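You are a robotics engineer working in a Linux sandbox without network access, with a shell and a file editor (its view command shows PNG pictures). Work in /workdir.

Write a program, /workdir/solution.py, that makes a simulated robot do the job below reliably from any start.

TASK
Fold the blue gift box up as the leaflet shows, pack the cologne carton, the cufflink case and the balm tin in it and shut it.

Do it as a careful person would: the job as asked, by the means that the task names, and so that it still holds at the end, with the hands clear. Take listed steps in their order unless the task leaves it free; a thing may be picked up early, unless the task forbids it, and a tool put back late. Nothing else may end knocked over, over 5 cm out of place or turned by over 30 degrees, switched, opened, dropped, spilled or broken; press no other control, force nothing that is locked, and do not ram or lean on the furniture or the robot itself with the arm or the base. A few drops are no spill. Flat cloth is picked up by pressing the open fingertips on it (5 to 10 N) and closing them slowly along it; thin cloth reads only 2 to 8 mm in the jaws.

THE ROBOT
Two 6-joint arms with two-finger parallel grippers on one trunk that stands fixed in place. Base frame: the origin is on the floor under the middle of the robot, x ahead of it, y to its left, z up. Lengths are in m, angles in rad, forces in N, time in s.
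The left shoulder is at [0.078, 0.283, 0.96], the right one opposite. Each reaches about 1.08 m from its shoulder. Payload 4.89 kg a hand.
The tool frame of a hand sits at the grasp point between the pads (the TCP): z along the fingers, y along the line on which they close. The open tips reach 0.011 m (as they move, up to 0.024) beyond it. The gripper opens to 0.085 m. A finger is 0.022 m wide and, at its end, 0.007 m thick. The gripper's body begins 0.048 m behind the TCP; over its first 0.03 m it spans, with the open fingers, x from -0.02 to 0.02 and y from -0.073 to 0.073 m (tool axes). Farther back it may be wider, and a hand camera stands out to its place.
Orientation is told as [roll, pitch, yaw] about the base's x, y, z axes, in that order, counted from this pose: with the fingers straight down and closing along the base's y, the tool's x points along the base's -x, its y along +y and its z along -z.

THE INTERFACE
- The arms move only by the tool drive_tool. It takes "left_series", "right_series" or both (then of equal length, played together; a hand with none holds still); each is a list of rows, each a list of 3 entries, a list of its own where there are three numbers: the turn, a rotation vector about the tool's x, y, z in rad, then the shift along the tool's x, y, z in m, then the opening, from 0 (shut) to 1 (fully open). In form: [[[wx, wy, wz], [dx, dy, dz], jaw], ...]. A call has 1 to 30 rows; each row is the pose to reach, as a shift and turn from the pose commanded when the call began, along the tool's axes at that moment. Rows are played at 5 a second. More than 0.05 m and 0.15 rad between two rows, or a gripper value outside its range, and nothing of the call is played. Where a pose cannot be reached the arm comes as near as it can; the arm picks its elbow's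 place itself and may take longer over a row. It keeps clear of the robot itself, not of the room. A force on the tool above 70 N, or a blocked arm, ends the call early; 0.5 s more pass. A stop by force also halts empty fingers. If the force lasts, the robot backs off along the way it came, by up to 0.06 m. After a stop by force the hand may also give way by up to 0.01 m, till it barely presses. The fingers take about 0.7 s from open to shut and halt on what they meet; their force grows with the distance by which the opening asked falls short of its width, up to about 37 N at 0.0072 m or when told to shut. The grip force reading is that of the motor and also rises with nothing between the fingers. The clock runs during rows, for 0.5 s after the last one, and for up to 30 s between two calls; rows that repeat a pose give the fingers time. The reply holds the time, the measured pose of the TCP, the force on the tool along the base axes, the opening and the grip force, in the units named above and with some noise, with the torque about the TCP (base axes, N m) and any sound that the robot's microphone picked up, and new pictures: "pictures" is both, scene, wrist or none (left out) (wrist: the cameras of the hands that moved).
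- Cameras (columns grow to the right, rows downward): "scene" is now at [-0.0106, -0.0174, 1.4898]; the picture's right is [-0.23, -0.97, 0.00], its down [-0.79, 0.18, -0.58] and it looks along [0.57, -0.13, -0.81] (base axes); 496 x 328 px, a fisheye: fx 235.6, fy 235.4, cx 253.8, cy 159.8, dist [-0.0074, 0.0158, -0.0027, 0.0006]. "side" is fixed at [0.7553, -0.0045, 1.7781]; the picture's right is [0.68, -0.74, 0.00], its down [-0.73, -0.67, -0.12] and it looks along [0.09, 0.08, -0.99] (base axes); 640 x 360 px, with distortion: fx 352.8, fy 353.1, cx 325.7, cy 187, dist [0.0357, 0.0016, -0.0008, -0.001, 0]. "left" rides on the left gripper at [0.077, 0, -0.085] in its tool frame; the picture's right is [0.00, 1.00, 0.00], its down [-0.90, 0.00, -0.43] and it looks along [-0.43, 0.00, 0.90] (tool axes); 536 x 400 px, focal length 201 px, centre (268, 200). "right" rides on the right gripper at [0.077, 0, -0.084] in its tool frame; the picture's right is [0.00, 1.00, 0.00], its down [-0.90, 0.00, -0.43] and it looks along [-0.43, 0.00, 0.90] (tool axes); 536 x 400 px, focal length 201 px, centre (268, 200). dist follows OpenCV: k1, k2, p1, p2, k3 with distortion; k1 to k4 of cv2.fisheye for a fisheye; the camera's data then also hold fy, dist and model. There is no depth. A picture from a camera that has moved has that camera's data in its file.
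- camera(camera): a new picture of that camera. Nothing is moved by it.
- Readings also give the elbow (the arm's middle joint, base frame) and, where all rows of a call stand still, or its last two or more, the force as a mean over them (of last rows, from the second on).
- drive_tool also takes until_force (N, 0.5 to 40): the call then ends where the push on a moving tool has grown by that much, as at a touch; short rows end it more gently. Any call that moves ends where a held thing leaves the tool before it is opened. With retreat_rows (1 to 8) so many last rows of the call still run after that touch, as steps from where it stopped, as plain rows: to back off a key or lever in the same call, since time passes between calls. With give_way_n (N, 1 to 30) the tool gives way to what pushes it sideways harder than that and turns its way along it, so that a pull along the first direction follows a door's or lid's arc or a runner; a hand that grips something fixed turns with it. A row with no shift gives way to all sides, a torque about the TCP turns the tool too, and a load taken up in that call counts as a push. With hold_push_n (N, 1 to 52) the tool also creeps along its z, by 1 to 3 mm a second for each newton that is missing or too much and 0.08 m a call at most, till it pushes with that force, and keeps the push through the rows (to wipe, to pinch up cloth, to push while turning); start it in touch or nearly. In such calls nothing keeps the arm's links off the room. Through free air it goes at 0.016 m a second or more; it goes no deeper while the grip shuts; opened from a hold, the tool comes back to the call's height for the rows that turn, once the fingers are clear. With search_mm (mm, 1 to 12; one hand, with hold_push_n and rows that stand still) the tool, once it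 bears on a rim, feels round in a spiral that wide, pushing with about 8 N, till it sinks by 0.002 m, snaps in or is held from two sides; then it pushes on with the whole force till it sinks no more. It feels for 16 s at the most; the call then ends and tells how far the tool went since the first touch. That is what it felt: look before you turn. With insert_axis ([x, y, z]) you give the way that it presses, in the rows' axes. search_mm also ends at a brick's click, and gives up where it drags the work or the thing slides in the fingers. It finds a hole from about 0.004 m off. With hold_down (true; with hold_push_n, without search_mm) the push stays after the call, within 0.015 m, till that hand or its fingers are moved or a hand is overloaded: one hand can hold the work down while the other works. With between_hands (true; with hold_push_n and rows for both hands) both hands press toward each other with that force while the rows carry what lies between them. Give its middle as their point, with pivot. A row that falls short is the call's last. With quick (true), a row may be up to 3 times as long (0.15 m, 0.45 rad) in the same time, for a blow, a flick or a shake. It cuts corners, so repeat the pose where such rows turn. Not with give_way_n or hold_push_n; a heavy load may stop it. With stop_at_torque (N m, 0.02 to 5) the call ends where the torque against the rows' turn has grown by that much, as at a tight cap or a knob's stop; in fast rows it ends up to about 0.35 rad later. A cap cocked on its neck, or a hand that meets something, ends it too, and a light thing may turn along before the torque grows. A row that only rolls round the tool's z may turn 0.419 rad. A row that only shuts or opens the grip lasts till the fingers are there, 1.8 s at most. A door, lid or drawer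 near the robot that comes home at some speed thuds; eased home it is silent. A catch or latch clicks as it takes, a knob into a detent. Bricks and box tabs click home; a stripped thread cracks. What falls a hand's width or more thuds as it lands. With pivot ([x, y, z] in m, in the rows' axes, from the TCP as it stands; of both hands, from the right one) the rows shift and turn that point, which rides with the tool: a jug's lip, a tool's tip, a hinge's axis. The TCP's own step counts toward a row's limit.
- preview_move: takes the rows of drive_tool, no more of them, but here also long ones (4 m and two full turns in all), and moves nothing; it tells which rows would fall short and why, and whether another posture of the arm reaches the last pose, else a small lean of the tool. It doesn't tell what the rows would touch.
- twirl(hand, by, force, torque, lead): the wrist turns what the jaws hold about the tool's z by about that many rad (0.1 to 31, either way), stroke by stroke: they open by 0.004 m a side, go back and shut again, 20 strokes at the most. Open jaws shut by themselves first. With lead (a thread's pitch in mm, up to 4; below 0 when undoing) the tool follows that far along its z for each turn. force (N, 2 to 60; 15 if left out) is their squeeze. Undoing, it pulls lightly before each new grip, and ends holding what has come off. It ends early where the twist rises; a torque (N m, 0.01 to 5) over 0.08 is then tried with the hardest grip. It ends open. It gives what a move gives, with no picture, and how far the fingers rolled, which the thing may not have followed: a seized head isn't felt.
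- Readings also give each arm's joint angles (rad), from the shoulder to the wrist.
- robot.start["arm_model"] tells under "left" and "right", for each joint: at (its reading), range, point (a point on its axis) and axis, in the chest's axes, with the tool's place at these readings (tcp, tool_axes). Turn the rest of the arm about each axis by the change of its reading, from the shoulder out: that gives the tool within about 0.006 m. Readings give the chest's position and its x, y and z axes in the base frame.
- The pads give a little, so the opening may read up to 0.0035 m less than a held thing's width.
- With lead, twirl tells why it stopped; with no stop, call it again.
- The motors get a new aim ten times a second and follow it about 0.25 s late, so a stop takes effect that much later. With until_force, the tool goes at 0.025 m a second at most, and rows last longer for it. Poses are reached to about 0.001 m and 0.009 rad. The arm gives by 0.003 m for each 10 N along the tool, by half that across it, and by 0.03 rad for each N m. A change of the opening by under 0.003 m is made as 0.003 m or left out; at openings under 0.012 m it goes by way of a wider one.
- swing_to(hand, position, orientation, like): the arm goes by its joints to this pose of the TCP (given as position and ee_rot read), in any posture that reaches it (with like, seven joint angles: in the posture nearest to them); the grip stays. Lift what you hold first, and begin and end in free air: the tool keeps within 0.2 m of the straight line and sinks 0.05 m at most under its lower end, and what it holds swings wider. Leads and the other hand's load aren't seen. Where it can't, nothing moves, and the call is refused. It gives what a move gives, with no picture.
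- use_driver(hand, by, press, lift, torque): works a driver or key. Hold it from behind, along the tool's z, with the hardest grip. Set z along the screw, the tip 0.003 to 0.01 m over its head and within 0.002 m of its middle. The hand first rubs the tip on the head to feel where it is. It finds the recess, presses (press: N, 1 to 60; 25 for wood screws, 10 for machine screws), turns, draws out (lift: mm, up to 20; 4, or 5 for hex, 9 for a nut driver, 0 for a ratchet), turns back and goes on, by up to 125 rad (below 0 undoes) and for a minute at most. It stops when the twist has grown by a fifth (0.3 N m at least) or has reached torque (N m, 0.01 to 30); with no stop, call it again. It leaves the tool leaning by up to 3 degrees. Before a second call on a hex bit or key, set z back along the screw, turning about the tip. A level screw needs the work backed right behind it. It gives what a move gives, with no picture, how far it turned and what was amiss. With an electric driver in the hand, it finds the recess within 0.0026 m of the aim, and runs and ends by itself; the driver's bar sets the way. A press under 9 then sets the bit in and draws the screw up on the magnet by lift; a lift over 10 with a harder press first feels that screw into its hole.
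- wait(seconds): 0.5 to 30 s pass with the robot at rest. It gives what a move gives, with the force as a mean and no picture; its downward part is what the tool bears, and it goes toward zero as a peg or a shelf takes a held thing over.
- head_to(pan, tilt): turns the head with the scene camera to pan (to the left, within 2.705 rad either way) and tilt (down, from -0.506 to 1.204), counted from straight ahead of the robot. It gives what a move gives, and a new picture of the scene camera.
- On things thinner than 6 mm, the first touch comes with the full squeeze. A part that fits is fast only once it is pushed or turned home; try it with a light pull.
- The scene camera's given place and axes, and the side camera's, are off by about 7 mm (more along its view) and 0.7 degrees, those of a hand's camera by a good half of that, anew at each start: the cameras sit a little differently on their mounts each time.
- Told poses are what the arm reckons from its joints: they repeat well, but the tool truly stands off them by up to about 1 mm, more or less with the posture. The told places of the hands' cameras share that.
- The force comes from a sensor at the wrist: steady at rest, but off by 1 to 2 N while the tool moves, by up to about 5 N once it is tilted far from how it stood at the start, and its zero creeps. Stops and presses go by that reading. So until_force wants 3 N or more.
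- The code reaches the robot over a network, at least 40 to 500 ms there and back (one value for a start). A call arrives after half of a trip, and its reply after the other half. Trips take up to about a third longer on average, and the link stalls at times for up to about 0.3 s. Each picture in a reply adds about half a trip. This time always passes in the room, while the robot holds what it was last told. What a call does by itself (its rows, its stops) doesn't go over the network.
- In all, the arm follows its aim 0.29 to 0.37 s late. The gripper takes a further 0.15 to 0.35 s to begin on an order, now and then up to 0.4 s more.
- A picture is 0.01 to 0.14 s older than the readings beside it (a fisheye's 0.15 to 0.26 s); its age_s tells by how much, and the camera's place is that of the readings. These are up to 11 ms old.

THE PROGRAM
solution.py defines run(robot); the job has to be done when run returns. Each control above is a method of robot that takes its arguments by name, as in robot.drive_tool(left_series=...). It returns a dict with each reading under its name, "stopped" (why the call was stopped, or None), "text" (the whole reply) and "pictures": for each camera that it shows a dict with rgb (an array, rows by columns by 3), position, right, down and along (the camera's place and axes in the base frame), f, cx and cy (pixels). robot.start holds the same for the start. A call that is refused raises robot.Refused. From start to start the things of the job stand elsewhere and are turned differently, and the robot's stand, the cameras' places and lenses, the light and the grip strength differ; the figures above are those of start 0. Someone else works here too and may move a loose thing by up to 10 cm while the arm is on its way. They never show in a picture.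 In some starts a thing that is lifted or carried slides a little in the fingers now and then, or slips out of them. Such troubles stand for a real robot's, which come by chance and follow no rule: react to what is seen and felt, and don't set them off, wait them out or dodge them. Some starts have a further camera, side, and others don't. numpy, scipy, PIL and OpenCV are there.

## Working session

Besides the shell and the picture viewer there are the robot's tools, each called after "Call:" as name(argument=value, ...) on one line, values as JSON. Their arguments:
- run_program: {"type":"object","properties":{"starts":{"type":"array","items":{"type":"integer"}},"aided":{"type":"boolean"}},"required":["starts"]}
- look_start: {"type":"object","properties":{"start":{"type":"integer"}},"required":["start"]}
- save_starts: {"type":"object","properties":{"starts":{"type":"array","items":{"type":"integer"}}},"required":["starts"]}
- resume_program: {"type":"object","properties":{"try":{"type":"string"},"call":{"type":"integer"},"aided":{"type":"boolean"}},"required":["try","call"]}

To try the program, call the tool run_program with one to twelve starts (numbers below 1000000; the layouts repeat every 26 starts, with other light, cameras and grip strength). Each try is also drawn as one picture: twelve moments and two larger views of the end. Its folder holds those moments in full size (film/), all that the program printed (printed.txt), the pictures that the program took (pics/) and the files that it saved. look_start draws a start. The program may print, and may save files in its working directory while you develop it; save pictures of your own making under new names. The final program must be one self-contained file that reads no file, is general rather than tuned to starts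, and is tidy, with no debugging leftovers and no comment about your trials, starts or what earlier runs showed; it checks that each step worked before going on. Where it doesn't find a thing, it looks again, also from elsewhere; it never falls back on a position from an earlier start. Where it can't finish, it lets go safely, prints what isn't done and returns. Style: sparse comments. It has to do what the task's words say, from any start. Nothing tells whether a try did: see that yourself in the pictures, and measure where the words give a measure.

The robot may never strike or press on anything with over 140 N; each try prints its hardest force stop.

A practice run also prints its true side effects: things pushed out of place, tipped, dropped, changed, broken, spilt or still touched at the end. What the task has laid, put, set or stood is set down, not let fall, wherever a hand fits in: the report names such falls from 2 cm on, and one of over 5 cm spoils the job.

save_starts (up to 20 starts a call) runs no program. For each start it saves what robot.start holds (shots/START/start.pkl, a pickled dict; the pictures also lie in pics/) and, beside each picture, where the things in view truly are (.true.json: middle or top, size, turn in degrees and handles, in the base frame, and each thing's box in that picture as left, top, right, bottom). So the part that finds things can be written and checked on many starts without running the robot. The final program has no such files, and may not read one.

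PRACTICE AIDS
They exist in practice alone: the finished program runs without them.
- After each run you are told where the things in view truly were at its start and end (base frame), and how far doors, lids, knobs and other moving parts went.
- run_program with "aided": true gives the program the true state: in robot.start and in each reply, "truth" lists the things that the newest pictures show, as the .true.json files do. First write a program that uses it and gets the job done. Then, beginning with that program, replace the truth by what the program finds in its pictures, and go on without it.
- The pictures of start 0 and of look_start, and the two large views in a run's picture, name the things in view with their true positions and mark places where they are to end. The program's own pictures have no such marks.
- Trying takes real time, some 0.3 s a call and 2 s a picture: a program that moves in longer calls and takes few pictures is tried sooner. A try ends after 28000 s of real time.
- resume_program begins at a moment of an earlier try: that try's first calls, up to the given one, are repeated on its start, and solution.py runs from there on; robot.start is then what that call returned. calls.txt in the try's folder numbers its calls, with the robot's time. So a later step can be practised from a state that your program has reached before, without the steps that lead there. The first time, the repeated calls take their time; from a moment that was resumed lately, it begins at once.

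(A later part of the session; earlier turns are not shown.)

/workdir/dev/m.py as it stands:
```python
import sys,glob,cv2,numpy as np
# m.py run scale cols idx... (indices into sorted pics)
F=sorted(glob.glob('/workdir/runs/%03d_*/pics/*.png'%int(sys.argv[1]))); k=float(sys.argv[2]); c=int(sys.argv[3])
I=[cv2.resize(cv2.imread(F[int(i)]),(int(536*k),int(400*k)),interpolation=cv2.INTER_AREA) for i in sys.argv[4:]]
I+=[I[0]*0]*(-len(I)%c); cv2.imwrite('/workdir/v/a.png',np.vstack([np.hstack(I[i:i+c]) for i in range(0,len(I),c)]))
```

```bash
cd /workdir; cat src/f_do.py src/g_run.py
```

```text
class Mover(Worker):
    """Carries the gifts and slides things over the table."""
    SQUEEZE = .002

    def grips(self, gift, leans=(0,)):
        """The hands and poses that have room to take the gift, the best first."""
        clutter, found = cKDTree(self.clutter(gift)), []
        headings = wrap(gift.place[3] + rad(np.arange(0, 360, 30 if gift.round else 90)))
        for hand, heading, lean, spare in itertools.product(HANDS, headings, leans, (.02, .008)):
            at = pose(gift.place[:3] + EZ * self.grip_height(lean), turned([lean, 0], heading), np.degrees(heading),
                      gift.across(heading) + spare)
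            arm = Arm(hand, [shifted(at, EZ * up) for up in (0, .02, .05, .08)])
            if at[6] > FULL_OPENING or arm.slack.min() < .002 or arm.gap_to_table(self.level).min() < .008:
                continue
            room = min(arm.slack.min() + .01, arm.gap_to_things(self.rig.obstacles).min(), .04)
            gap = min(arm.gap_to_things(clutter).min(), .01)
            if room > .012 and gap > -.003:
                found.append((room + gap + spare - .005 * abs(heading) - .001 * abs(lean) - .2 * at[6], hand, at))
        return [each[1:] for each in sorted(found, key=lambda each: -each[0])]

    @staticmethod
    def grip_height(lean):
        return .005 + .009 * abs(sin(lean))

    def make_way(self, hand, poses):
        other = OTHER[hand]
        if Arm(hand, poses).gap_to_arm(Arm(other, self.rig.pose[other])).min() < .02:
            self.travel(other, self.aside(other))

    def drag(self, hand, path, force):
        """Presses on what lies under the first pose and draws it along the others."""
        rig = self.rig
        self.travel(hand, shifted(path[0], EZ * .004))
        rig.must(hand, rig.pose[hand], still=1)
        if rig.feel(hand, -EZ, force, .008 + force * .0005) > force / 2:
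            rig.move(hand, *(shifted(at, EZ * (rig.pose[hand][2] - path[0][2])) for at in path[1:]), still=1)
        rig.must(hand, shifted(rig.measured(hand), EZ * .03), pace=.015)

    def drag_gift(self, gift, spots):
        """Draws the gift to one of the spots, with the hand leaning as far as the reach needs."""
        clutter, outline = self.clutter(gift), gift.cloud()[:, :2]
        things, plan = cKDTree(clutter), cKDTree(clutter[:, :2])
        gap = min(.012, plan.query(outline)[0].min() - .002)

        def free(hand, poses, least):
            return self.own_room(hand, poses) > least and Arm(hand, poses).gap_to_things(things).min() > .008

        starts = []
        for (lean, nearer), hand, side in itertools.product(
                ((0, 0), (20, 0), (35, 0), (45, 0), (55, 0), (57, .4), (57, .72)), HANDS, (1, -1)):
            toward = unit(shoulder_of(hand)[:2] - gift.place[:2])
            to_edge = .1 - cast(gift.prisms(), gift.place[:3] + np.r_[toward * .1, .01], -np.r_[toward, 0][None])[0][0]
            tip = np.r_[toward * (nearer * to_edge - .007 * cos(lean) * (lean > 0)), gift.height + .007 * sin(lean)]
            at = pose(gift.place[:3] + tip, toward * lean,
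                      np.degrees(wrap(np.arctan2(toward[1], toward[0]) + side * np.pi / 2)))
            if free(hand, at, .004):
                starts.append((hand, at))
        for least, spot in itertools.product((.012, .004), spots):
            shifts = np.linspace(0, spot - gift.place[:3], 16) * [1, 1, 0]
            if plan.query(outline + shifts[:, None, :2])[0].min() < gap:
                continue
            for hand, at in starts:
                path = np.array([shifted(at, shift) for shift in shifts])
                if free(hand, path, least):
                    self.make_way(hand, path)
                    self.drag(hand, path, 7)
                    gift.place = np.r_[spot, gift.place[3]]
                    return
        raise NoRoom(f'the {gift.name} cannot be moved')

    def take(self, gift, hand, grip):
        """Closes the jaws on the gift, if a last look from above shows it still there."""
        rig, expected = self.rig, gift.place
        self.travel(hand, raised(grip, self.level + .065))
        if not self.locate(gift, [self.view(hand)], expected, .12):
            return False
        off = gift.place - expected
        turn = 0 if gift.round else wrap(off[3], np.pi)
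        if np.linalg.norm(off[:2]) > .008 or abs(turn) > .15:
            return False
        grip = grip + np.r_[off[:2], 0, 0, 0, turn, 0]
        rig.must(hand, shifted(grip, EZ * (gift.height + .006)), pace=.015)
        if not rig.move(hand, grip, pace=.005, until_force=5):
            rig.must(hand, shifted(rig.pose[hand], EZ * .04))
            return False
        size = gift.across(grip[5])
        for opening in (size + .006, size - self.SQUEEZE):
            rig.move(hand, shifted(grip, opening=opening), still=3)
        if rig.width(hand) > size - .7 * self.SQUEEZE:
            return True
        self.let_go(hand, size + .012)
        return False

    def let_go(self, hand, opening):
        self.rig.move(hand, shifted(self.rig.pose[hand], opening=min(opening, FULL_OPENING)), still=3)
        self.rig.must(hand, raised(shifted(self.rig.pose[hand], EZ * .03), self.level + .07), pace=.015)

    def carry(self, gift, hand, grip, goal):
        """Takes the gift and sets it down at the goal, or back where it lay if something is in the way there."""
        rig = self.rig
        size = gift.across(grip[5])
        way = self.low_way(gift, hand, *(shifted(at, opening=size - self.SQUEEZE) for at in (grip, goal)))
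        if not self.take(gift, hand, grip):
            return
        start, yaw = rig.pose[hand], gift.place[3] - grip[5]
        if rig.move(hand, *way, pace=.025, still=1, carrying=True):
            self.lower(hand, goal[2])
        if not rig.lost() and rig.measured(hand)[2] > goal[2] + .012:
            passed = np.linalg.norm(way[:, :2] - rig.pose[hand][:2], axis=1).argmin()
            if rig.move(hand, way[passed], *way[passed::-1], pace=.025, still=1, carrying=True) or not rig.lost():
                self.lower(hand, start[2])
        gift.place = np.r_[rig.pose[hand][:2], self.level, rig.pose[hand][5] + yaw]
        gift.set_down = not rig.lost()
        self.let_go(hand, size + .007)

    def lower(self, hand, height):
        at = self.rig.pose[hand]
        self.rig.move(hand, np.r_[at[:2], height - .003, at[3:]], pace=.005, until_force=4, carrying=True)

    def low_way(self, gift, hand, grip, goal):
        """A way for the full hand that is no higher than what lies under it makes necessary."""
        clutter = self.clutter(gift)
        things, plan = cKDTree(clutter), cKDTree(clutter[:, :2])
        size = np.hypot(gift.length, gift.width) / 2 + .02
        ways = []
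        for bow in [np.zeros(2), *(turned([far, 0], way) for far in (.08, .16) for way in rad(range(0, 360, 45)))]:
            share = np.linspace(0, 1, 24)[:, None]
            path = grip + (goal - grip) * share
            path[:, :2] += 4 * share * (1 - share) * bow
            tops = [clutter[near, 2].max(initial=self.level) for near in plan.query_ball_point(path[:, :2], size)]
            path[:, 2] = np.array(tops) + grip[2] - gift.place[2] + .016
            for _ in range(12):
                path[Arm(hand, path).gap_to_things(things) < .006, 2] += .01
            path[:, 2] = np.max([path[:, 2], np.r_[path[1:, 2], 0], np.r_[0, path[:-1, 2]]], 0)
            if self.own_room(hand, path) > .008 and self.table.depth(path[:, :2]).min() > min(
                    .04, self.table.depth(path[[0, -1], :2]).min() - .002):
                ways.append((path[:, 2].max() + path[:, 2].mean() + .1 * np.linalg.norm(bow), path))
        if not ways:
            raise NoRoom(f'there is no free way for the {gift.name}')
        path = min(ways, key=lambda each: each[0])[1]
        self.make_way(hand, np.vstack([path, grip, goal]))
        return np.array([path[0], path[0], *path, path[-1]])

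    def park(self, gift, covered, hands=HANDS, farthest=.1):
        """Brings the gift to a spot that is clear of the covered points and at most so far out of easy reach."""
        taken = np.vstack([covered, *(other.cloud()[:, :2] + off for other in self.gifts if other is not gift
                                      for off in rectangle(-.015, .015, -.015, .015))])
        spots, things = self.layout.free_spots(gift, taken, hands, farthest), cKDTree(self.clutter(gift))
        grips = self.grips(gift)[:3] + self.grips(gift, (-45, -35, -20, 20, 35, 45))[:6]
        for spot, (hand, grip) in itertools.product(spots, grips):
            goal = shifted(grip, spot - gift.place[:3])
            if self.own_room(hand, goal) > .02 and Arm(hand, goal).gap_to_things(things)[0] > .005:
                self.carry(gift, hand, grip, goal)
                break
        else:
            self.drag_gift(gift, spots)
        self.look_at(gift)

    def packers(self):
        """The hands that reach all of the box's floor."""
        floor = points_at(self.box.place, [[-.05, 0, 0], [.05, 0, 0]])
        return [hand for hand in HANDS if out_of_reach(floor, [hand]).max() < .01] or HANDS

    def bring_nearer(self, gift, covered):
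        hands = self.packers()
        self.park(gift, covered, hands, max(0, out_of_reach(gift.place, hands)[0] - .02))

    def fetch_gifts(self, steps):
        """Brings far gifts nearer while the arms can still reach low over the flat box."""
        covered = points_at(self.box.place, self.layout.footprint(steps))
        for gift in sorted(self.gifts, key=lambda gift: out_of_reach(gift.place)[0]):
            for _ in range(4):
                if out_of_reach(gift.place)[0] < .012:
                    break
                self.look_at(gift)
                try:
                    self.bring_nearer(gift, covered)
                except NoRoom:
                    break

    def slide_box(self, route):
        """Slides the box along as much of the route as one press of the open fingertips can."""
        box, options = self.box, []
        spots = [(x, 0, 0) for x in (-.118, .118) if box.angles['side', np.sign(x)] < 3]
        spots += [(0, 0, 90)] + ([(0, .18, 90)] if box.angles['back'] < 3 else [])
        for (x, y, heading), flip, hand in itertools.product(spots, (0, 180), HANDS):
            at = pose([x, y, CARD], heading=heading + flip, opening=.07)
            path = np.array([poses_at(place, at) for place in route])
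            path[:, 5] += wrap(path[len(path) // 2, 5]) - path[len(path) // 2, 5]
            arm = Arm(hand, path)
            tips = path[:, None, :2] + turned([[0, .045], [0, -.045]], path[:, 5:6])
            fine = (arm.slack > .005) & (arm.gap_to_things(self.rig.obstacles) > .015) & (self.table.depth(tips).min(1) > .01)
            count = np.r_[fine, False].argmin()
            options.append((count - 8 * (x == 0) - abs(path[:, 5]).max() + 10 * min(arm.slack.min(), .1), hand, path[:count]))
        _, hand, path = max(options, key=lambda each: each[0] - 99 * (len(each[2]) < 2))
        if len(path) < 2:
            raise Trouble('neither hand can slide the box')
        self.make_way(hand, path)
        self.drag(hand, path, 14)
        box.place = route[len(path) - 1].copy()
        self.look_at_box()

    def make_room(self, steps, wanted):
        """Sees to it that the arms have room for these steps and that no gift lies in their way."""
        box, layout = self.box, self.layout
        loose = [gift for gift in self.gifts if not self.holds(gift)]
        goal = None
        for _ in range(12):
            margin = layout.margins(box.place[None], steps)[0]
            if margin < wanted and goal is None:
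                goal = layout.best_place(steps, loose)
                wanted = min(wanted, layout.margins(goal[None], steps)[0] - .006)
            route = layout.route(goal, loose) if margin < wanted else box.place[None]
            footprint = layout.footprint(steps)
            blocking = [gift for gift in loose
                        if layout.gaps(gift, route[-1:], footprint)[0] < .008 or layout.swept(gift, route)]
            if blocking:
                self.look_at(blocking[0])
                self.park(blocking[0], np.vstack([*at_places(route, layout.footprint([])),
                                                  *at_places(route[-1:], footprint)]))
            elif margin < wanted:
                self.slide_box(route)
            else:
                return
        raise Trouble('no room could be made for folding')


class Job(Mover):
    """Folds, packs and shuts the box."""
    # For each gift: its spot in the box and the headings at which the jaws have room there.
    BERTHS = {'cologne carton': ((0, .0025), (90, -90)), 'balm tin': ((-.049, .003), (0, 180)),
              'cufflink case': ((.049, .003), (0, 180))}

    def __init__(self, robot):
        super().__init__(robot)
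        self.to_do = ['folding the box', 'packing the gifts', 'shutting the lid']

    def best_way(self, name):
        margins = [min(.03, way.margins(self.box.place[None], self.layout.obstacles)[0]) for way in STEPS[name]]
        way = STEPS[name][int(np.argmax(np.array(margins) - .004 * np.arange(len(margins))))]
        hands = hands_for(self.box.place)
        return way, hands[way.worker], hands[way.helper]

    def follow(self, hand, *poses, **options):
        self.rig.must(hand, *self.here(poses), **options)

    def take_stand(self, way, worker, helper, start):
        self.both_to({helper: self.here(shifted(way.holder, EZ * .008)), worker: self.here(start)})

    def pin(self, hand, at, force):
        free = self.rig.force(hand)
        self.follow(hand, shifted(at, -EZ * force * .0003), pace=.004, still=2)
        if self.rig.feel(hand, -EZ, force, .004 + force * .0002, free) < force / 2:
            raise Trouble('the box is not under the hand that is to hold it')

    def stand_down(self, way, worker, helper):
        self.rig.must(worker, *self.rise(worker, self.rig.pose[worker], self.level + way.hover))
        self.follow(helper, shifted(way.holder, EZ * .02), pace=.015)

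    def lift_edge(self, way, worker, helper, preload):
        """Raises a flat panel: one fingertip lifts its edge by friction and hands it to the flat of the other."""
        rig = self.rig
        inward = np.r_[turned(way.inward[:2], self.box.place[3]), 0]
        start = self.here(shifted(way.start, opening=way.SPREAD))
        side = max((-1, 1), key=lambda s: rig.room(worker, [way.rocked(start, inward, s, 1, -1)])[0]
                   - .01 * s * np.cross(EZ, inward)[0])
        start = way.rocked(start, inward, side, 0, 1)
        rig.must(worker, shifted(start, EZ * .004), still=2)
        free = rig.force(worker)
        rig.must(worker, start, still=2)
        if rig.feel(worker, -EZ, 3, .002, free) > 1.5:
            start[2] = self.level + np.clip(rig.measured(worker)[2] - self.level, -.001, .0015)
        rig.must(worker, start)
        self.pin(helper, way.holder, 30)
        rig.must(worker, shifted(start, inward * .005), still=2)
        push = rig.feel(worker, inward, preload, .014, free)
        square = way.rocked(rig.pose[worker], inward, side, 0, -1)
        rig.must(worker, *(way.rocked(square, inward, side, roll, swing) for roll, swing in (
            (.25, 1), (.5, 1), (.75, 1), (1, 1), (1, 1), (1, .3), (1, -.3), (1, -1))), still=1)
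        anchor, first = rig.pose[worker], np.degrees(way.HEAD_START / way.length)
        for angles in np.split(np.linspace(first, way.lift, 13)[1:], 3):
            rig.must(worker, *(shifted(anchor, way.length * (inward * (cos(first) - cos(a)) + EZ * (sin(a) - sin(first))))
                               for a in angles), still=1)
            radial = inward * cos(angles[-1]) - EZ * sin(angles[-1])
            push = (free - rig.force(worker)) @ radial
            if push < 1 and angles[-1] < way.lift:
                break
            anchor = shifted(anchor, radial * np.clip((.7 * preload - push) * .0003, -.002, .002))
        height = rig.pose[worker][2] - self.level
        self.follow(worker, raised(way.start, height), pace=.01)
        rig.must(helper, shifted(rig.pose[helper], EZ * .005))
        self.follow(worker, shifted(way.start, EZ * .0015), pace=.02)
        return height > way.length * .4

    def fold(self, name, top, preload):
        way, worker, helper = self.best_way(name)
        angle = self.box.angles[name]
        if angle < 14:
            self.take_stand(way, worker, helper, shifted(way.start, EZ * .004))
            started = self.lift_edge(way, worker, helper, preload)
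        else:
            self.take_stand(way, worker, helper, shifted(way.under(angle - 8), -way.inward * .01))
            self.pin(helper, way.holder, 18)
            started = True
        if started:
            self.follow(worker, *map(way.under, np.arange(max(15, angle - 8), 71, 5)),
                        *map(way.beyond, np.linspace(max(78, angle - 8), top, 9)), pace=.008, still=1)
            self.rig.wait(1 if name == 'front' else 15)
            self.follow(worker, *map(way.beyond, np.linspace(top, .4 * top, 7)), way.leaving(top), pace=.015)
            self.box.angles[name] = .55 * top
        self.stand_down(way, worker, helper)
        self.look_at_box(name, *(panel for panel in Box.PANELS if name[0] == 'side' and Box.PANELS[panel][0] == name))

    def sweep(self, name, top):
        way, worker, helper = self.best_way(name)
        side = self.box.angles['side', way.s]
        angles = np.linspace(min(60, self.box.angles[name]) - 25, top, 15)
        self.take_stand(way, worker, helper, way.at(angles[0], side))
        self.pin(helper, way.holder, 15)
        self.follow(worker, *(way.at(a, side) for a in angles), pace=.015, still=1)
        self.rig.wait(15)
        self.follow(worker, *(way.at(a, side) for a in np.linspace(top, 65, 7)), pace=.015)
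        if self.box.angles['inner'] < 45:
            self.follow(worker, way.at(30, side), *way.nudge, way.nudge[-1], way.nudge[1], pace=.01)
        self.stand_down(way, worker, helper)
        self.box.angles[name] = .6 * top
        self.look_at_box(name)

    def crease(self, name):
        """Folds one panel, and further again if it springs back too far."""
        way = STEPS[name][0]
        top = way.top
        for attempt in range(5):
            if isinstance(way, Sweep):
                self.sweep(name, top)
            else:
                self.fold(name, top, way.push + 2 * attempt)
            angle = self.box.angles[name]
            if angle >= way.enough:
                return
            if angle > .4 * top:
                top = min(way.top + (5 if name[0] == 'side' else 14), top * (way.enough + 4) / angle)
            self.make_room([name], .005)
        raise Trouble('a crease will not stay folded')

    def lock_front(self):
        """Rolls the inner wall over the ears and presses its tabs into their slots."""
        rig, box, clicks = self.rig, self.box, self.rig.clicks
        way, worker, helper = self.best_way('inner')
        curled = bool(box.angles['top'] + box.angles['inner'] > 55)
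        self.take_stand(way, worker, helper, way.curled[0] if curled else way.path[0])
        self.pin(helper, way.holder, 26)
        self.follow(worker, *(way.curled if curled else way.rise), pace=.01, still=1)
        if not curled:
            self.follow(worker, *way.over[:7], pace=.005, still=10)
            self.follow(worker, *way.over[6::-1], *way.rise[:2:-1], *way.rise[3:], pace=.01, still=1)
        for part in (way.over[5 * curled:], way.down):
            self.follow(worker, *part, pace=.005, still=2)
        self.follow(worker, *(at for at in way.shut for _ in range(3)), way.pinch(), still=3)
        height = rig.measured(worker)[2] - self.level
        for lift in (.002, .004, .006, .009):
            if rig.width(worker) > .0125:
                self.follow(worker, way.pinch(0, height + lift), still=4)
        if rig.width(worker) > .016:
            self.follow(worker, way.pinch(way.OPENING, height), still=4)
            self.stand_down(way, worker, helper)
            raise Trouble('the inner wall will not lie against the front wall')
        self.follow(helper, *way.across, pace=.025, still=2)
        free = rig.force(helper)
        self.follow(helper, way.press, pace=.005, still=2)
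        for force in (24, 32, 40):
            rig.feel(helper, -EZ, force, .014, free)
            self.follow(worker, way.pinch(.0125, height), still=5)
            if rig.clicks - clicks >= 2:
                break
            self.follow(worker, way.pinch(0, height), still=4)
        self.follow(worker, way.pinch(.03, height), still=4)
        rig.feel(helper, -EZ, 34, .006, free)
        self.follow(helper, *way.across[:0:-1], pace=.02)
        self.follow(worker, way.pinch(.03, way.hover), pace=.025)
        if rig.clicks == clicks:
            raise Trouble('the tabs of the front wall have not clicked home')
        box.angles.update({name: 90. for name in ('front', 'top', 'inner')})
        box.angles.update({name: 90. for s in (-1, 1) for name in (('side', s), ('ear', s, -1))})
        self.look_at_box()

    def lower_tray(self):
        """Tips the tray back onto the table, which leaves the lid leaning open."""
        box, hand = self.box, hands_for(self.box.place)[FRONT]
        tilt = box.angles['base']
        self.travel(hand, self.here(astride(tilt)), .17)
        self.follow(hand, *map(astride, np.linspace(tilt, 0, 9)), pace=.01, still=1)
        self.follow(hand, astride(0, .006), still=4)
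        self.follow(hand, astride(0, .034), still=3)
        self.follow(hand, shifted(astride(0, .034), EZ * .06))
        box.angles.update(base=0., back=tilt)
        self.look_at_box('back')

    def packed(self, gift):
        spot, headings = self.BERTHS[gift.name]
        x, y, _ = abs(points_in(self.box.place, gift.place[:3]) - [*spot, 0])
        askew = abs(wrap(gift.place[3] - self.box.place[3] - rad(headings[0]), np.pi)) * (gift.length > .06)
        return gift.set_down and x < .006 and y < (.007 if gift.length > .06 else .015) and askew < .15

    def pack(self, gift):
        spot, headings = self.BERTHS[gift.name]
        self.look_at(gift)
        for _ in range(8):
            if self.packed(gift):
                return
            berth = points_at(self.box.place, [*spot, CARD + self.grip_height(0)])
            goals = [pose(berth, heading=np.degrees(wrap(self.box.place[3] + rad(heading)))) for heading in headings]
            options = [(hand, grip, goal) for (hand, grip), goal in itertools.product(self.grips(gift), goals)
                       if self.own_room(hand, goal) > .012]
            if options:
                self.carry(gift, *min(options[:4], key=lambda each: abs(each[2][5] - each[1][5]) + abs(each[2][5])))
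                self.look_at_box()
                self.look_at(gift)
            else:
                self.bring_nearer(gift, self.clutter(gift)[:, :2])
        raise Trouble(f'the {gift.name} is not in the box')

    def shut(self):
        rig, box = self.rig, self.box
        way, worker, helper = self.best_way('lid')
        back = box.angles['back']
        self.both_to({helper: self.here(shifted(way.stop, -EY * .012)),
                      worker: self.here(shifted(way.behind(back - 4), EY * .012))})
        self.follow(helper, way.stop, pace=.005)
        self.follow(worker, *map(way.behind, np.linspace(back - 4, 90, 12)), pace=.012)
        self.follow(worker, way.on_lid(-2, .1), way.on_lid(-3), pace=.008, still=1)
        self.follow(worker, *map(way.on_lid, np.linspace(0, 59, 13)), pace=.008, still=1)
        self.follow(helper, shifted(way.stop, -EY * .035), way.guide[0], still=1)
        self.follow(helper, *way.guide[1:], pace=.004, still=1)
        self.follow(worker, *map(way.on_lid, (63, 67, 71, 75)), still=1)
        self.follow(helper, way.corner(-.08, .063, 10), way.clear, pace=.015)
        self.follow(worker, *map(way.on_lid, (79, 83, 86, 89, 92, 94)), still=1)
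        rig.wait(15)
        rig.must(worker, shifted(rig.pose[worker], EZ * .02), pace=.004)
        box.angles.update({'back': 88., 'lid': 92., 'flap': 87., ('wing', -1): 90., ('wing', 1): 90.})
        self.look_at_box('lid')
        if box.angles['back'] + box.angles['lid'] < 172:
            raise Trouble('the lid has not stayed shut')

    def fold_step(self, steps):
        name = steps[0]
        self.make_room(steps, .005)
        if name == 'inner':
            self.lock_front()
        elif name == 'tray':
            self.lower_tray()
        else:
            self.crease(name)

    def fold_up(self, steps):
        for index, name in enumerate(steps[:-1]):
            panels = {'inner': ('front', 'top', 'inner'), 'tray': ('base', 'back')}.get(name, [name])
            self.persist(self.fold_step, steps[index:], panels=panels)

    def prepare(self):
        self.make_room(STEPS, .022)
        self.fetch_gifts(STEPS)

    def pack_all(self):
        for gift in self.gifts + self.gifts[:-1]:
            self.pack(gift)
        if not all(map(self.packed, self.gifts)):
            raise Trouble('the gifts do not all lie in their places')

    def do(self):
        self.persist(self.survey)
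        self.persist(self.prepare, panels=())
        self.fold_up(list(STEPS))
        self.to_do.pop(0)
        self.persist(self.pack_all, panels=())
        self.to_do.pop(0)
        self.persist(self.shut, panels=('back', 'lid', 'flap'))
        self.to_do.pop(0)


def run(robot):
    job = Job(robot)
    try:
        job.do()
        print('The box is folded, packed and shut.')
    except (Trouble, robot.Refused) as trouble:
        print(f'Not done: {", ".join(job.to_do)} ({trouble}).')
    job.draw_back()
```

```bash
cd /workdir; cat src/c_see.py
```

```text
def ramp(value, low, high):
    return np.clip((value - low) / (high - low), 0, 1)


def sample(image, pixels, outside=0.):
    flat = np.nan_to_num(pixels).astype(np.float32).reshape(-1, 2)
    padded = np.resize(flat, (len(flat) // 512 + 1, 512, 2))
    values = cv2.remap(image, padded, None, cv2.INTER_LINEAR, borderValue=outside)
    return values.reshape(-1)[:len(flat)].reshape(pixels.shape[:-1])


def grid_about(centre, half, cell):
    """Level points, with y growing by rows and x by columns."""
    steps = np.arange(-round(half / cell), round(half / cell) + 1) * cell
    x, y = np.meshgrid(steps, steps)
    return np.stack([x, y, 0 * x], -1) + centre[:3]


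class Camera:
    """What has been learnt of a camera: the error of its mount and how it sees the table's colour."""

    def __init__(self):
        self.mount = np.zeros(6)
        self.wood = np.array([.22, .28])


class View:
    def __init__(self, camera, picture, poses):
        self.camera, self.picture = camera, picture
        self.told_axes = np.array([picture[k] for k in ('right', 'down', 'along')]).T
        self.told_axes = Rotation.from_matrix(self.told_axes).as_matrix()
        self.focal = np.array([picture['f'], picture.get('fy', picture['f'])])
        self.centre = np.array([picture['cx'], picture['cy']])
        self.off_axis = np.linspace(0, 1.45, 600)
        self.radius = np.tan(self.off_axis)
        if picture.get('model') == 'fisheye':
            self.radius = self.off_axis * np.polyval(np.r_[np.array(picture['dist'])[::-1], 1], self.off_axis ** 2)
        self.logs = np.log(picture['rgb'].astype(np.float32) + 8)
        self.maps = {}
        height, width = self.logs.shape[:2]
        self.coarse_rays = self.rays(np.stack(np.meshgrid(np.arange(1.5, width, 4), np.arange(1.5, height, 4)), -1))
        self.clear = np.ones((height, width), np.float32)
        for hand in HANDS:
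            to_ball = Arm(hand, poses[hand]).balls[0] - self.position
            square = (to_ball ** 2).sum(1) - (Arm.RADII * 1.15) ** 2
            self.hide((self.coarse_rays @ to_ball[square > 0].T > np.sqrt(square[square > 0])).any(-1))

    def hide(self, coarse):
        mask = cv2.dilate(coarse.reshape(self.coarse_rays.shape[:2]).astype(np.float32), np.ones((3, 3)))
        self.clear *= 1 - cv2.resize(mask, self.clear.shape[::-1], interpolation=cv2.INTER_NEAREST)

    def hide_behind(self, thing):
        self.hide(cast(thing.prisms(), self.position, self.coarse_rays.reshape(-1, 3))[2] >= 0)

    @property
    def position(self):
        return self.picture['position'] + self.told_axes @ self.camera.mount[:3]

    @property
    def axes(self):
        return self.told_axes @ rot(self.camera.mount[3:])

    def project(self, points):
        q = (points - self.position) @ self.axes
        angle = np.arctan2(np.hypot(q[..., 0], q[..., 1]), q[..., 2])
        return unit(q[..., :2]) * np.interp(angle, self.off_axis, self.radius, right=99)[..., None] * self.focal \
            + self.centre

    def rays(self, pixels):
        q = (pixels - self.centre) / self.focal
        angle = np.interp(np.linalg.norm(q, axis=-1), self.radius, self.off_axis)[..., None]
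        return np.concatenate([unit(q) * np.sin(angle), np.cos(angle)], -1) @ self.axes.T

    def sees(self, pixels):
        return sample(self.clear, pixels) > .99

    def learn_colours(self, blue_points):
        pixels = self.project(blue_points)
        pixels = pixels[self.sees(pixels)]
        if len(pixels) > 50:
            r, g, b = (sample(self.logs[..., k], pixels) for k in range(3))
            self.camera.wood = np.array([np.median(r - g) + .56, np.median(g - b) + .6])
            self.maps.clear()

    def map(self, colour):
        """About 1 on that colour and 0 on the table."""
        if not self.maps:
            r, g, b = np.moveaxis(self.logs, -1, 0)
            warm, yellow = r - g - self.camera.wood[0], g - b - self.camera.wood[1]
            blue = -(warm + yellow) / 1.16
            around = cv2.medianBlur(self.picture['rgb'][::4, ::4, 1].copy(), 21).astype(np.float32)
            bright = g - np.log(cv2.resize(around, g.shape[::-1]) + 8)
            tint = warm - yellow
            greyish = ramp(blue, .1, .22) * ramp(blue, .8, .6)
            cream = greyish * ramp(abs(tint), .3, .18) * ramp(bright, -.05, .25)
            self.maps = {
                'blue': blue, 'red': ramp(tint, .05, .65), 'green': ramp(-tint, .03, .42),
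                'cream': cream, 'cream and green': np.maximum(cream, greyish * ramp(-tint, .04, .12)),
                'white': ramp(blue, .1, .35) * ramp(blue, .85, .65) * ramp(g - np.median(g), -.3, .1),
                'wood': ramp(abs(blue), .17, .07) * ramp(abs(tint), .16, .08) * ramp(g - np.median(g), -.6, -.3)}
            self.maps = {name: image.astype(np.float32) for name, image in self.maps.items()}
        return self.maps[colour]


def search(thing, views, centre, half, yaws, cell, allowed=None, colour=None):
    """The place near the centre where the pictures best show the thing's faces and none of its colour round them."""
    own = thing.shape(thing.angles)
    middles = own[:, 1].mean(1, keepdims=True)
    shares = np.linspace(0, 1, 2 + 48 // own[:, 1, :, 0].size, endpoint=False)
    border = np.concatenate([own[:, 1] + (np.roll(own[:, 1], -1, 1) - own[:, 1]) * k for k in shares], 1)
    out = unit(border - middles)
    inner = np.concatenate([border - 1.5 * cell * out, (border + middles)[:, ::3] / 2], 1).reshape(-1, 3)
    outer = (border + 2.5 * cell * out).reshape(-1, 3)
    points = np.vstack([inner[::len(inner) // 150 + 1], outer])
    inside = np.arange(len(points)) < len(points) - len(outer)
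    rim, size = int(np.linalg.norm(points[:, :2], axis=1).max() / cell) + 2, 2 * round(half / cell) + 1
    grid = grid_about(centre, (size // 2 + rim) * cell, cell)
    scores = np.zeros((len(yaws), size, size), np.float32)
    level = .7 if thing.colour == 'blue' else .5
    for view in views:
        evidence = (2 * ramp(view.map(colour or thing.colour), level - .2, level + .2) - 1) * view.clear
        layers = {}
        for score, yaw in zip(scores, yaws):
            place = np.r_[centre[:3], yaw]
            spots = points_at(place, points)
            looks = thing.looks(*cast(thing.prisms(place), view.position, unit(spots - view.position))[1:])
            cells = np.round((spots - centre[:3]) / cell).astype(int)
            for sign, chosen in ((1, inside & (looks == 1)), (-1, ~inside & (looks == 0))):
                for i, j, k in cells[chosen & (looks == 1).any()]:
                    if k not in layers:
                        layers[k] = sample(evidence, view.project(grid + EZ * k * cell))
                    score += layers[k][rim + j:rim + j + size, rim + i:rim + i + size] * float(sign / 2 / chosen.sum())
    spots = grid[rim:-rim, rim:-rim]
    if allowed:
        scores[:, ~allowed(spots)] = -1
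    best = np.unravel_index(scores.argmax(), scores.shape)
    return np.r_[spots[best[1:]], yaws[best[0]]], scores.max()


class Edges:
    """Points on the thing's edges that should show in a view, and where across them the picture has these edges."""
    ACROSS = np.arange(-3.75, 4, .5)
    BLUR = np.exp(-((ACROSS[:, None] - ACROSS) / 1.1) ** 2)
    BLUR /= BLUR.sum(0)

    def __init__(self, thing, view, reach, angles=None, parts=None):
        self.view = view
        prisms = thing.prisms(angles=angles)
        index = np.arange(prisms.size // 3).reshape(prisms.shape[:3])
        index = index if parts is None else index[parts]
        a, b = np.r_[index.ravel(), index[:, 0].ravel()], np.r_[np.roll(index, -1, 2).ravel(), index[:, 1].ravel()]
        corners = prisms.reshape(-1, 3)
        spacing = 3 * np.linalg.norm(thing.place[:3] - view.position) / view.focal[0]
        counts = np.round(np.linalg.norm(corners[a] - corners[b], axis=1) / spacing).astype(int)
        self.a, self.b = np.repeat(a, counts), np.repeat(b, counts)
        self.share = np.concatenate([(np.arange(n) + .5) / max(n, 1) for n in counts])[:, None]
        points = self.points(prisms)
        pixels = view.project(points)
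        along = unit(view.project(points + .001 * unit(corners[self.b] - corners[self.a])) - pixels)
        normal = along[:, ::-1] * [1, -1]

        def across(offsets):
            return pixels[keep, None] + normal[keep, None] * np.array(offsets)[:, None]

        keep = np.arange(len(points))
        keep = keep[view.sees(across([-4, 0, 4])).all(1)]
        far, *hits = cast(prisms, view.position, view.rays(across([-.25, .25])).reshape(-1, 3))
        nearest = far.reshape(-1, 2).min(1) - np.linalg.norm(points[keep] - view.position, axis=1)
        keep = keep[(np.ptp(thing.looks(*hits).reshape(-1, 2), axis=1) > .5) & (nearest > -.006)]
        _, *hits = cast(prisms, view.position, view.rays(across(self.ACROSS)).reshape(-1, 3))
        model = thing.looks(*hits).reshape(-1, len(self.ACROSS)) @ self.BLUR
        model -= model.mean(1, keepdims=True)
        shifts = np.arange(-reach - .5, reach + .6, .5)
        line = across(np.arange(shifts[0] + self.ACROSS[0], shifts[-1] + self.ACROSS[-1] + .1, .5))
        seen = np.mean([sample(view.map(thing.colour), line + k * along[keep, None]) for k in (-1, 0, 1)], 0)
        seen = np.lib.stride_tricks.sliding_window_view(seen, len(self.ACROSS), axis=1)
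        match = 1 - (seen - model[:, None]).var(2) / model.var(1, keepdims=True)
        rows = np.arange(len(keep))
        peak = 1 + (match - .15 * abs(shifts) / reach)[:, 1:-1].argmax(1)
        before, top, after = (match[rows, peak + k] for k in (-1, 0, 1))
        shift = shifts[peak] + .5 * np.clip((after - before) / np.maximum(4 * top - 2 * before - 2 * after, 1e-6), -1, 1)
        good = (top > .45) & (seen[rows, peak].max(1) > (.75 if thing.colour == 'blue' else .5))
        strong = model.std(1) > .17
        self.expected, self.found = strong.sum(), (good & strong).sum()
        good &= strong
        keep = keep[good]
        self.a, self.b, self.share, self.normal = self.a[keep], self.b[keep], self.share[keep], normal[keep]
        self.pixels = pixels[keep] + self.normal * shift[good, None]

    def points(self, prisms):
        corners = prisms.reshape(-1, 3)
        return corners[self.a] + (corners[self.b] - corners[self.a]) * self.share

    def misfit(self, prisms):
        return ((self.view.project(self.points(prisms)) - self.pixels) * self.normal).sum(1)


def fit(thing, views, angles=(), height=False, cameras=(), reaches=(8, 4, 2), still=False):
    """Moves the thing, the named creases and the cameras' mounts onto the edges; gives the share of edges found."""
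    spread = np.r_[.03, .03, .03 if height else 1e-6, .3, [12] * len(angles), ([.004] * 3 + [.007] * 3) * len(cameras)]
    spread[:4] *= 1e-5 if still else 1
    prior = np.r_[thing.place, [thing.angles[name] for name in angles], np.zeros(6 * len(cameras))]

    def apply(x):
        values = prior + x * spread
        thing.place = values[:4]
        thing.angles.update(zip(angles, values[4:]))
        for camera, mount in zip(cameras, values[4 + len(angles):].reshape(-1, 6)):
            camera.mount = mount

    def cost(x):
        apply(x)
        prisms = thing.prisms()
        off = np.concatenate([each.misfit(prisms) for each in edges]) / (reach / 3)
        return np.r_[np.sign(off) * np.sqrt(np.log1p(off ** 2)), x]

    x = np.r_[np.zeros(4 + len(angles)), np.ravel([camera.mount for camera in cameras])] / spread
    for reach in reaches:
        edges = [Edges(thing, view, reach) for view in views]
        x = least_squares(cost, x, ftol=1e-4, max_nfev=15).x
        apply(x)
    edges = [Edges(thing, view, 1.5) for view in views]
    return sum(each.found for each in edges) / max(20, sum(each.expected for each in edges))


def scan(box, views, panel):
    """Sets the crease to the angle at which most of the panel's edges are found."""
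    def support(angle):
        edges = [Edges(box, view, 2.5, {panel: angle}, box.parts([panel])) for view in views]
        return sum(1.6 * each.found - .6 * each.expected for each in edges) - .03 * abs(angle - box.angles[panel])

    box.angles[panel] = max(np.arange(-48. if panel[0] == 'ear' else 0., 126, 4), key=support)


def find_blank(box, views):
    tries = [search(box, views, np.array([.7, 0, height]), .55, rad(np.arange(0, 360, 6)), .01)
             for height in np.arange(.62, .87, .04)]
    box.place, score = max(tries, key=lambda each: each[1])
    if score < .45:
        return False
    box.place = search(box, views, box.place, .05, box.place[3] + rad(np.arange(-6, 7, 2)), .004)[0]
    for view in views:
        view.learn_colours(box.cloud())
    return fit(box, views, height=True, reaches=(4, 3, 2)) > .5


class Table:
    """The rectangle that takes in the most wood and the least else."""

    def __init__(self, views, box):
        cell, half = .008, 90
        grid = grid_about(box.place, half * cell, cell)
        votes = 0
        for view in views:
            card = cv2.dilate(np.float32(sample(view.map('blue'), view.project(grid)) > .75), np.ones((3, 3)))
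            votes = votes + sample((2 * view.map('wood') - 1) * view.clear, view.project(grid)) * (1 - card)
        votes = votes.clip(-.6, 1) * (np.linalg.norm(grid - box.place[:3], axis=2) < half * cell)
        best = -np.inf
        for yaw in rad(np.arange(0, 90, 1.)):
            place = np.r_[box.place[:3], yaw]
            turned_grid = points_at(place, grid_about(np.zeros(3), half * cell, cell))
            sums = cv2.integral(sample(votes, (turned_grid - grid[0, 0])[..., :2] / cell))
            limits = [[half - 15, half + 15], [half - 15, half + 15]]
            for axis in (0, 1) * 3:
                low, high = limits[1 - axis]
                profile = sums[high] - sums[low] if axis == 0 else sums[:, high] - sums[:, low]
                limits[axis] = [profile[:half].argmin(), half + profile[half:].argmax()]
            score = profile[limits[1][1]] - profile[limits[1][0]]
            if score > best:
                best, self.place, self.limits = score, place, (np.array(limits) - half - .5) * cell
        self.wood = best * cell ** 2

    def depth(self, points):
        """How far inside the edges these points lie."""
        local = points_in(self.place, np.asarray(points)[..., :2])
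        return np.minimum(local - self.limits[:, 0], self.limits[:, 1] - local).min(-1)


def find_leaflet(leaflet, views, centre):
    def beside_wood(spots):
        wood = np.max([sample(view.map('wood') * view.clear, view.project(spots)) for view in views], 0)
        return cv2.blur(wood, (9, 9)) > .2

    leaflet.place, score = search(leaflet, views, centre, .7, rad(np.arange(0, 360, 4)), .009, beside_wood)
    return score > .3 and fit(leaflet, views, reaches=(10, 5, 3)) > .4
```

```bash
cd /workdir; cat src/z_dev.py src/m.py; cat dev/fake.py; cat dev/dry; cat dev/t5.py; cat dev/ed.py
```

```text
import pickle, time, traceback, functools
np.set_printoptions(precision=1, suppress=True, linewidth=250)
LOG = open('log.txt', 'w')
def say(*a): print(*a, file=LOG, flush=True)
class Spy:
    def __init__(s, robot):
        s.r = robot; s.start = robot.start; s.Refused = robot.Refused; s.n = 0; s.T = {}; s.t = 0; s.fmax = 0
        s.raw = open('raw.txt', 'w')
    def __getattr__(s, name):
        def call(**k):
            out = getattr(s.r, name)(**k); s.n += 1
            T = out.get('truth')
            if T and out.get('pictures'):
                T = T['things'] if isinstance(T, dict) else T
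                s.T.update({t['name'].replace('blue gift box ', ''): dict(t, n=s.n) for t in T})
            if 'time_s' in out:
                s.t = out['time_s']
                extra = [l[:140] for l in out['text'].split('tilt:')[-1].split('\n')[1:] if 'as was asked' not in l and l.strip()]
                if extra and name != 'head_to' and not (k.get('until_force') and 'touch' in str(extra) and len(extra) < 2): say('   !!', s.n, extra)
                f = max(np.linalg.norm(out[h + '_contact_force']) for h in HANDS)
                if f > 40: say('   FORCE', s.n, f)
                P = JOB.box.place
                if P is not None:
                    print(s.n, name[0], ''.join(h[0] for h in HANDS if h + '_series' in k), *[str(x) for h in HANDS for x in (
                        (points_in(P, out[h + '_position'] - Rotation.from_euler('xyz', out[h + '_ee_rot']).as_matrix()[:, 2] * finger_reach(out[h + '_grip_width'])) * 1e3).round(1),
                        np.r_[turned(np.array(out[h + '_contact_force'][:2]), -P[3]), out[h + '_contact_force'][2]], 'w%.1f/%.0f' % (out[h + '_grip_width'] * 1e3, out[h + '_finger_force']))], file=s.raw, flush=True)
            return out
        return call
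def short(k): return k[0] + ''.join('-+'[i > 0] for i in k[1:]) if isinstance(k, tuple) and 0 else (k[0][0] + ''.join('-+'[i > 0] for i in k[1:]) if isinstance(k, tuple) else k[:2])
TN = {('side', -1): 'left side', ('side', 1): 'right side', ('ear', -1, -1): 'left front ear', ('ear', 1, -1): 'right front ear', ('ear', -1, 1): 'left back ear', ('ear', 1, 1): 'right back ear',
      ('wing', -1): 'left lid wing', ('wing', 1): 'right lid wing', 'front': 'front wall', 'top': 'wall top', 'inner': 'inner wall', 'back': 'back wall', 'base': 'back wall', 'lid': 'lid', 'flap': 'lid flap'}
def box_line(j):
    T = {k: t for k, t in SPY.T.items() if t['n'] >= SPY.n - 1}; P = j.box.place; o = '%.3f %.3f %.0f' % (P[0], P[1], np.degrees(P[3]))
    if 'blue gift box' in T:
        b = T['blue gift box']; c = points_in(P, b['centre']) * 1e3; c[1] -= 64 * (1 - cos(b['tilt']))
        o += ' err(%.1f %.1f %.1f)' % (c[0], c[1], wrap(b['yaw'] - np.degrees(P[3]), 360))
    for k, a in j.box.angles.items():
        t = T.get(TN[k], {}).get('now')
        if abs(a) > 2 or (t and abs(t) > 4 and k not in ('base', 'back')): o += ' %s=%.0f' % (short(k), a) + ('/%.0f' % t if t is not None else '')
    return o
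def gift_line(j, g):
    if g.place is None: return g.name[:3] + ' None'
    o = '%s %s' % (g.name[:3], (g.place * [1e3, 1e3, 1e3, 57.3]).round().astype(int)); t = SPY.T.get(g.name)
    if t and t['n'] >= SPY.n - 1: o += ' err(%.1f %.1f %.0f t%d)' % (*((np.array(t['centre'][:2]) - g.place[:2]) * 1e3), 0 if g.round else wrap(t['yaw'] - np.degrees(g.place[3]), 180), t['tilt'])
    return o
def save(j):
    pickle.dump(({k: v for k, v in j.__dict__.items() if k not in ('robot', 'rig')}, j.rig.pose, j.rig.clicks), open('state%03d.pkl' % SPY.n, 'wb'))
def trace(cls, name, after=None, before=None, keep=False):
    f = getattr(cls, name)
    def g(self, *a, **k):
        if keep: save(self)
        if before: say(SPY.n, '%.0fs' % SPY.t, name, before(self, *a))
        r = f(self, *a, **k)
        if after: say(' ', SPY.n, name, after(self, r, *a))
        return r
    setattr(cls, name, g)
VIEWS = []
_view = Worker.view
def view(self, camera):
    v = _view(self, camera); pickle.dump((camera, v.picture, dict(self.rig.pose), self.box.place, dict(self.box.angles), SPY.T), open('view%03d.pkl' % SPY.n, 'wb')); return v
Worker.view = view
_fit = fit; Q = [0]
def fit(*a, **k):
    q = _fit(*a, **k)
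    if a[0].name == 'box': Q[0] = q
    return q
_lab = Worker.look_at_box
trace(Worker, 'survey', lambda j, r: 'z%.4f %s | leaflet %s | %s' % (j.level, box_line(j), j.leaflet.place * [100, 100, 0, 57.3], ' '.join(gift_line(j, g) for g in j.gifts)))
trace(Worker, 'look_at_box', lambda j, r, *a: box_line(j) + ' q%.2f' % Q[0])
trace(Worker, 'look_at', lambda j, r, g, *a: gift_line(j, g))
trace(Mover, 'park', before=lambda j, g, *a: g.name)
trace(Mover, 'drag_gift', before=lambda j, g, *a: g.name)
trace(Mover, 'carry', lambda j, r, *a: r, lambda j, g, h, a, b: '%s %s %.0f>%.0f' % (g.name, h, np.degrees(a[5]), np.degrees(b[5])))
trace(Mover, 'slide_box', before=lambda j, r: r[-1] * [1e3, 1e3, 0, 57.3])
trace(Job, 'fold', before=lambda j, n, t, a: (n, round(t), j.best_way(n)[1]), keep=True)
trace(Job, 'sweep', before=lambda j, n, t: (n, round(t)), keep=True)
for n in ('lock_front', 'lower_tray', 'shut'): trace(Job, n, before=lambda j: '', keep=True)
trace(Job, 'prepare', before=lambda j: '', keep=True)
trace(Job, 'pack', before=lambda j, g: g.name, keep=True)
def peek(tag='', cam=None):
    for c in [cam] if cam else HANDS: SPY.camera(camera=c); SPY.n -= 0
    say('   peek', SPY.n, tag, ' '.join('%s=%.0f' % (''.join(w[0] for w in k.split()), t['now']) for k, t in SPY.T.items() if t['n'] >= SPY.n - 1 and abs(t.get('now', 0)) > 2))
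def rest(j, name):
    S = list(STEPS); j.fold_up(S[S.index(name):]); finish(j)
def finish(j):
    j.persist(j.pack_all, panels=()); j.persist(j.shut, panels=('back', 'lid', 'flap'))
_tinit = Trouble.__init__
def tinit(s, *a):
    _tinit(s, *a); say('  TROUBLE', SPY.n, a, [(f.name, f.lineno) for f in traceback.extract_stack() if f.filename == __file__ and len(f.name) > 2][3:-1] if '__file__' in globals() else [f.name for f in traceback.extract_stack() if len(f.name) > 2][-6:-1])
Trouble.__init__ = tinit
def load(j, path):
    d, j.rig.pose, j.rig.clicks = pickle.loads(path); j.__dict__.update(d); j.rig.obstacles = j.layout.obstacles; j.box.paint = Box().paint
    j.gifts[0].colour = 'cream and green'
def run(robot):
    global SPY, JOB
    import sys, types, __main__
    me = sys.modules.get(Box.__module__)
    if me is None: me = sys.modules[Box.__module__] = types.ModuleType(Box.__module__)
    for c in (Box, Gift, Leaflet, Camera, Table, Layout): setattr(me, c.__name__, c)
    SPY = Spy(robot); JOB = Job(SPY); t = time.time()
    try: main(JOB)
    except Exception as e:
        say('FAILED at', SPY.n, repr(e), [(f.name, f.lineno) for f in traceback.extract_tb(e.__traceback__) if len(f.name) > 2][2:]); print('FAILED', repr(e))
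    say('end', SPY.n, '%.0fs' % SPY.t, 'real %.0f' % (time.time() - t), 'cpu %.0f' % time.process_time())
def main(j):
    j.do()
"""kinematic dry run: python3 dev/fake.py starts..."""
exec(open('/workdir/dev/t5.py').read().split("if __name__")[0])
import traceback
EV=[]
class FR:
    class Refused(Exception): pass
    def __init__(s,n): s.start=start(n)
    def wait(s,seconds): ST['t']+=seconds; return s.start
    def head_to(s,**k): return s.start
ST={}
def play(self,hand,rows,pictures=None,**o):
    ST['t']+=.2*len(rows)+1; ST['n']+=1+len(rows)//31
    a=Arm(hand,rows); ST['leaf']=min(ST['leaf'],a.gap_to_things(self.obstacles).min()); ST['arm']=min(ST['arm'],a.gap_to_arm(Arm(OTHER[hand],self.pose[OTHER[hand]])).min()); ST['slack']=min(ST['slack'],a.slack.min()); a.slack.min()<-.001 and EV.append('!%s%.0f'%([f.name for f in traceback.extract_stack() if f.name not in ('play','move','must','follow','h')][-1],a.slack.min()*1e3))
    d=np.diff(np.vstack([self.pose[hand],rows]),axis=0); t,ax=tool_frame(np.vstack([self.pose[hand],rows]))
    assert np.linalg.norm(np.diff(t,axis=0),axis=1).max()<.05 and Rotation.from_matrix(ax[:-1].transpose(0,2,1)@ax[1:]).magnitude().max()<.15,'rows'
    self.pose[hand]=rows[-1].copy(); return True
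Rig.play=play
_m=Rig.measured
Rig.measured=lambda s,h,o=None: s.pose[h].copy() if h in s.pose else _m(s,h,o)
def feel(s,h,way,f,lim,free=None):
    if f==24: s.clicks+=2
    ST['F']=way*0; return f
Rig.feel=feel
Rig.width=lambda s,h: (.0094 if s.pose[h][6]<.001 else s.pose[h][6]+.001) if h in s.pose else .085
Worker.view=lambda s,c: (ST.__setitem__('p',ST['p']+1))
Worker.locate=lambda s,g,*a: True
Rig.lost=lambda s: False
Worker.box_in_place=lambda s,*a: True
Worker.in_hand=lambda s,*a: np.zeros(3)
def fit(*a,**k): return 1.
REST={'front':42,'base':46,'flap':54,'back':46,'lid':92}
def scan(box,views,p): box.angles[p]=REST.get(p,94 if p[0]=='side' else 96)
_le=Job.lift_edge
def le(s,*a): _le(s,*a); return True
Job.lift_edge=le
def tr(cls,name,f):
    g=getattr(cls,name)
    def h(s,*a,**k):
        EV.append(f(s,*a)); return g(s,*a,**k)
    setattr(cls,name,h)
tr(Mover,'drag_gift',lambda s,g,*a:'drag-'+g.name[1]); tr(Mover,'carry',lambda s,g,h,a,*b:'carry-'+g.name[1]+h[0]+('%d'%np.degrees(np.hypot(*a[3:5])) if a[3:5].any() else ''))
tr(Mover,'slide_box',lambda s,r:'slide'); tr(Job,'lock_front',lambda s:'LOCK');tr(Job,'lower_tray',lambda s:'TRAY'); tr(Job,'shut',lambda s:'SHUT')
def dry(n,seed=0):
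    ST.update(t=0,n=0,p=0,leaf=1,arm=1,slack=1); EV.clear(); t0=time.time()
    j=Job(FR(n)); j.box,j.leaflet,j.table,G=world(n); 
    for g in j.gifts: g.place=[k for k in G if k.name==g.name][0].place
    if seed:
        r=np.random.default_rng(seed*100+n); g=j.gifts[r.integers(3)]
        for _ in range(99):
            p=g.place+np.r_[turned([r.uniform(.04,.1),0],r.uniform(0,7)),0,r.uniform(-.5,.5)]
            if j.table.depth(p[:2])>.04 and cKDTree(np.vstack([j.clutter(g),j.leaflet.cloud()])[:,:2]).query(g.cloud(p)[:,:2])[0].min()>.015: g.place=p; break
    j.layout=Layout(j.table,j.leaflet,j.box); j.rig.obstacles=j.layout.obstacles
    for h in HANDS: j.rig.pose[h]=j.aside(h)
    j.survey=lambda: None; j.draw_back=lambda: EV.append('RETRY')
    try: j.do(); res='ok'
    except Trouble as e: res='TROUBLE %s @%s'%(e,[f.name for f in traceback.extract_tb(e.__traceback__) if len(f.name)>2][2:])
    print(n,res,' '.join(EV),'| %ds %dc %dp leaf%.0f arm%.0f sl%.0f cpu%.0f'%(ST['t'],ST['n'],ST['p'],ST['leaf']*1e3,ST['arm']*1e3,ST['slack']*1e3,time.time()-t0),flush=True)
    return j
if __name__=='__main__':
    for a in sys.argv[1:] or range(26): dry(int(a)%26,int(a)//26)
#!/bin/sh
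export OMP_NUM_THREADS=1 OPENBLAS_NUM_THREADS=1; cd /workdir; A=${1:-0}
timeout 560 python3 dev/fake.py $(seq $A $((A+12))) > /tmp/f1 2>&1 & timeout 560 python3 dev/fake.py $(seq $((A+13)) $((A+25))) > /tmp/f2 2>&1; wait; cat /tmp/f1 /tmp/f2 | cut -c1-260
exec(open('/workdir/dev/ld.py').read())
rooms=pickle.load(open('/workdir/dev/rooms.pkl','rb')); ims=[]
def world(s):
    P,L,tb=rooms[s]; T=truth(s); b=Box(); b.place=P.copy(); l=Leaflet(); l.place=L; tab=Table.__new__(Table); tab.__dict__.update(tb)
    if s==7: l.place=np.array([.90,.27,.74,rad(-41)])
    G=[Gift('cologne carton','cream',(.088,.032,.023),(0,1,0)),Gift('cufflink case','red',(.05,.04,.022)),Gift('balm tin','green',(.049,.049,.02),round_=True)]
    for g in G: g.place=np.r_[T[g.name]['centre'][:2],.74,rad(T[g.name]['yaw'])]
    return b,l,tab,G
if __name__=='__main__':
  for s in range(26):
    b,l,tab,G=world(s); lay=Layout(tab,l,b); t=time.time(); m0=lay.margins(b.place[None],list(STEPS),-1)[0]
    p=lay.best_place(list(STEPS),G); m=lay.margins(p[None],list(STEPS))[0]
    try: R=lay.route(p,G)
    except Trouble: R=p[None]; print('NO ROUTE')
    blk=[g.name[1] for g in G if lay.in_the_way(g,R,lay.footprint([])).any() or lay.in_the_way(g,p[None],lay.footprint(STEPS))[0]]
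    print(s,int(m0*1e3),int(m*1e3),(p*[100,100,0,57.3]).astype(int)[[0,1,3]],'turn',int(np.degrees(wrap(p[3]-b.place[3]))),blk,round(time.time()-t))
    v=View(Camera(),start(s)['pictures']['scene'],{h:pose([.4,.4*OUTWARD[h],1.1]) for h in HANDS})
    Gd=grid_about(np.array([.7,0,.74]),.6,.005)[::-1,::-1].transpose(1,0,2); im=cv2.remap(v.picture['rgb'],v.project(Gd).astype('f'),None,1)
    px=lambda p:(int((.6-p[1])/.005),int((1.3-p[0])/.005))
    for q in l.cloud(spacing=.04): cv2.circle(im,px(q),0,(255,0,255))
    for q in b.prisms(p): cv2.polylines(im,[np.array([px(k) for k in q[0]])],True,(255,255,0))
    cv2.putText(im,str(s),(5,20),0,.7,(255,0,0),2); ims.append(im)
  show([ims[i:i+7] for i in range(0,26,7)])
def sub(f,a,b,n=1):
    f='/workdir/src/'+f; s=open(f).read(); assert s.count(a)>=1,(f,a[:50]); open(f,'w').write(s.replace(a,b) if n==0 else s.replace(a,b,n))
def between(f,a,b,new):
    f='/workdir/src/'+f; s=open(f).read(); i=s.index(a); j=s.index(b,i) if b else len(s); open(f,'w').write(s[:i]+new+s[j:])
```

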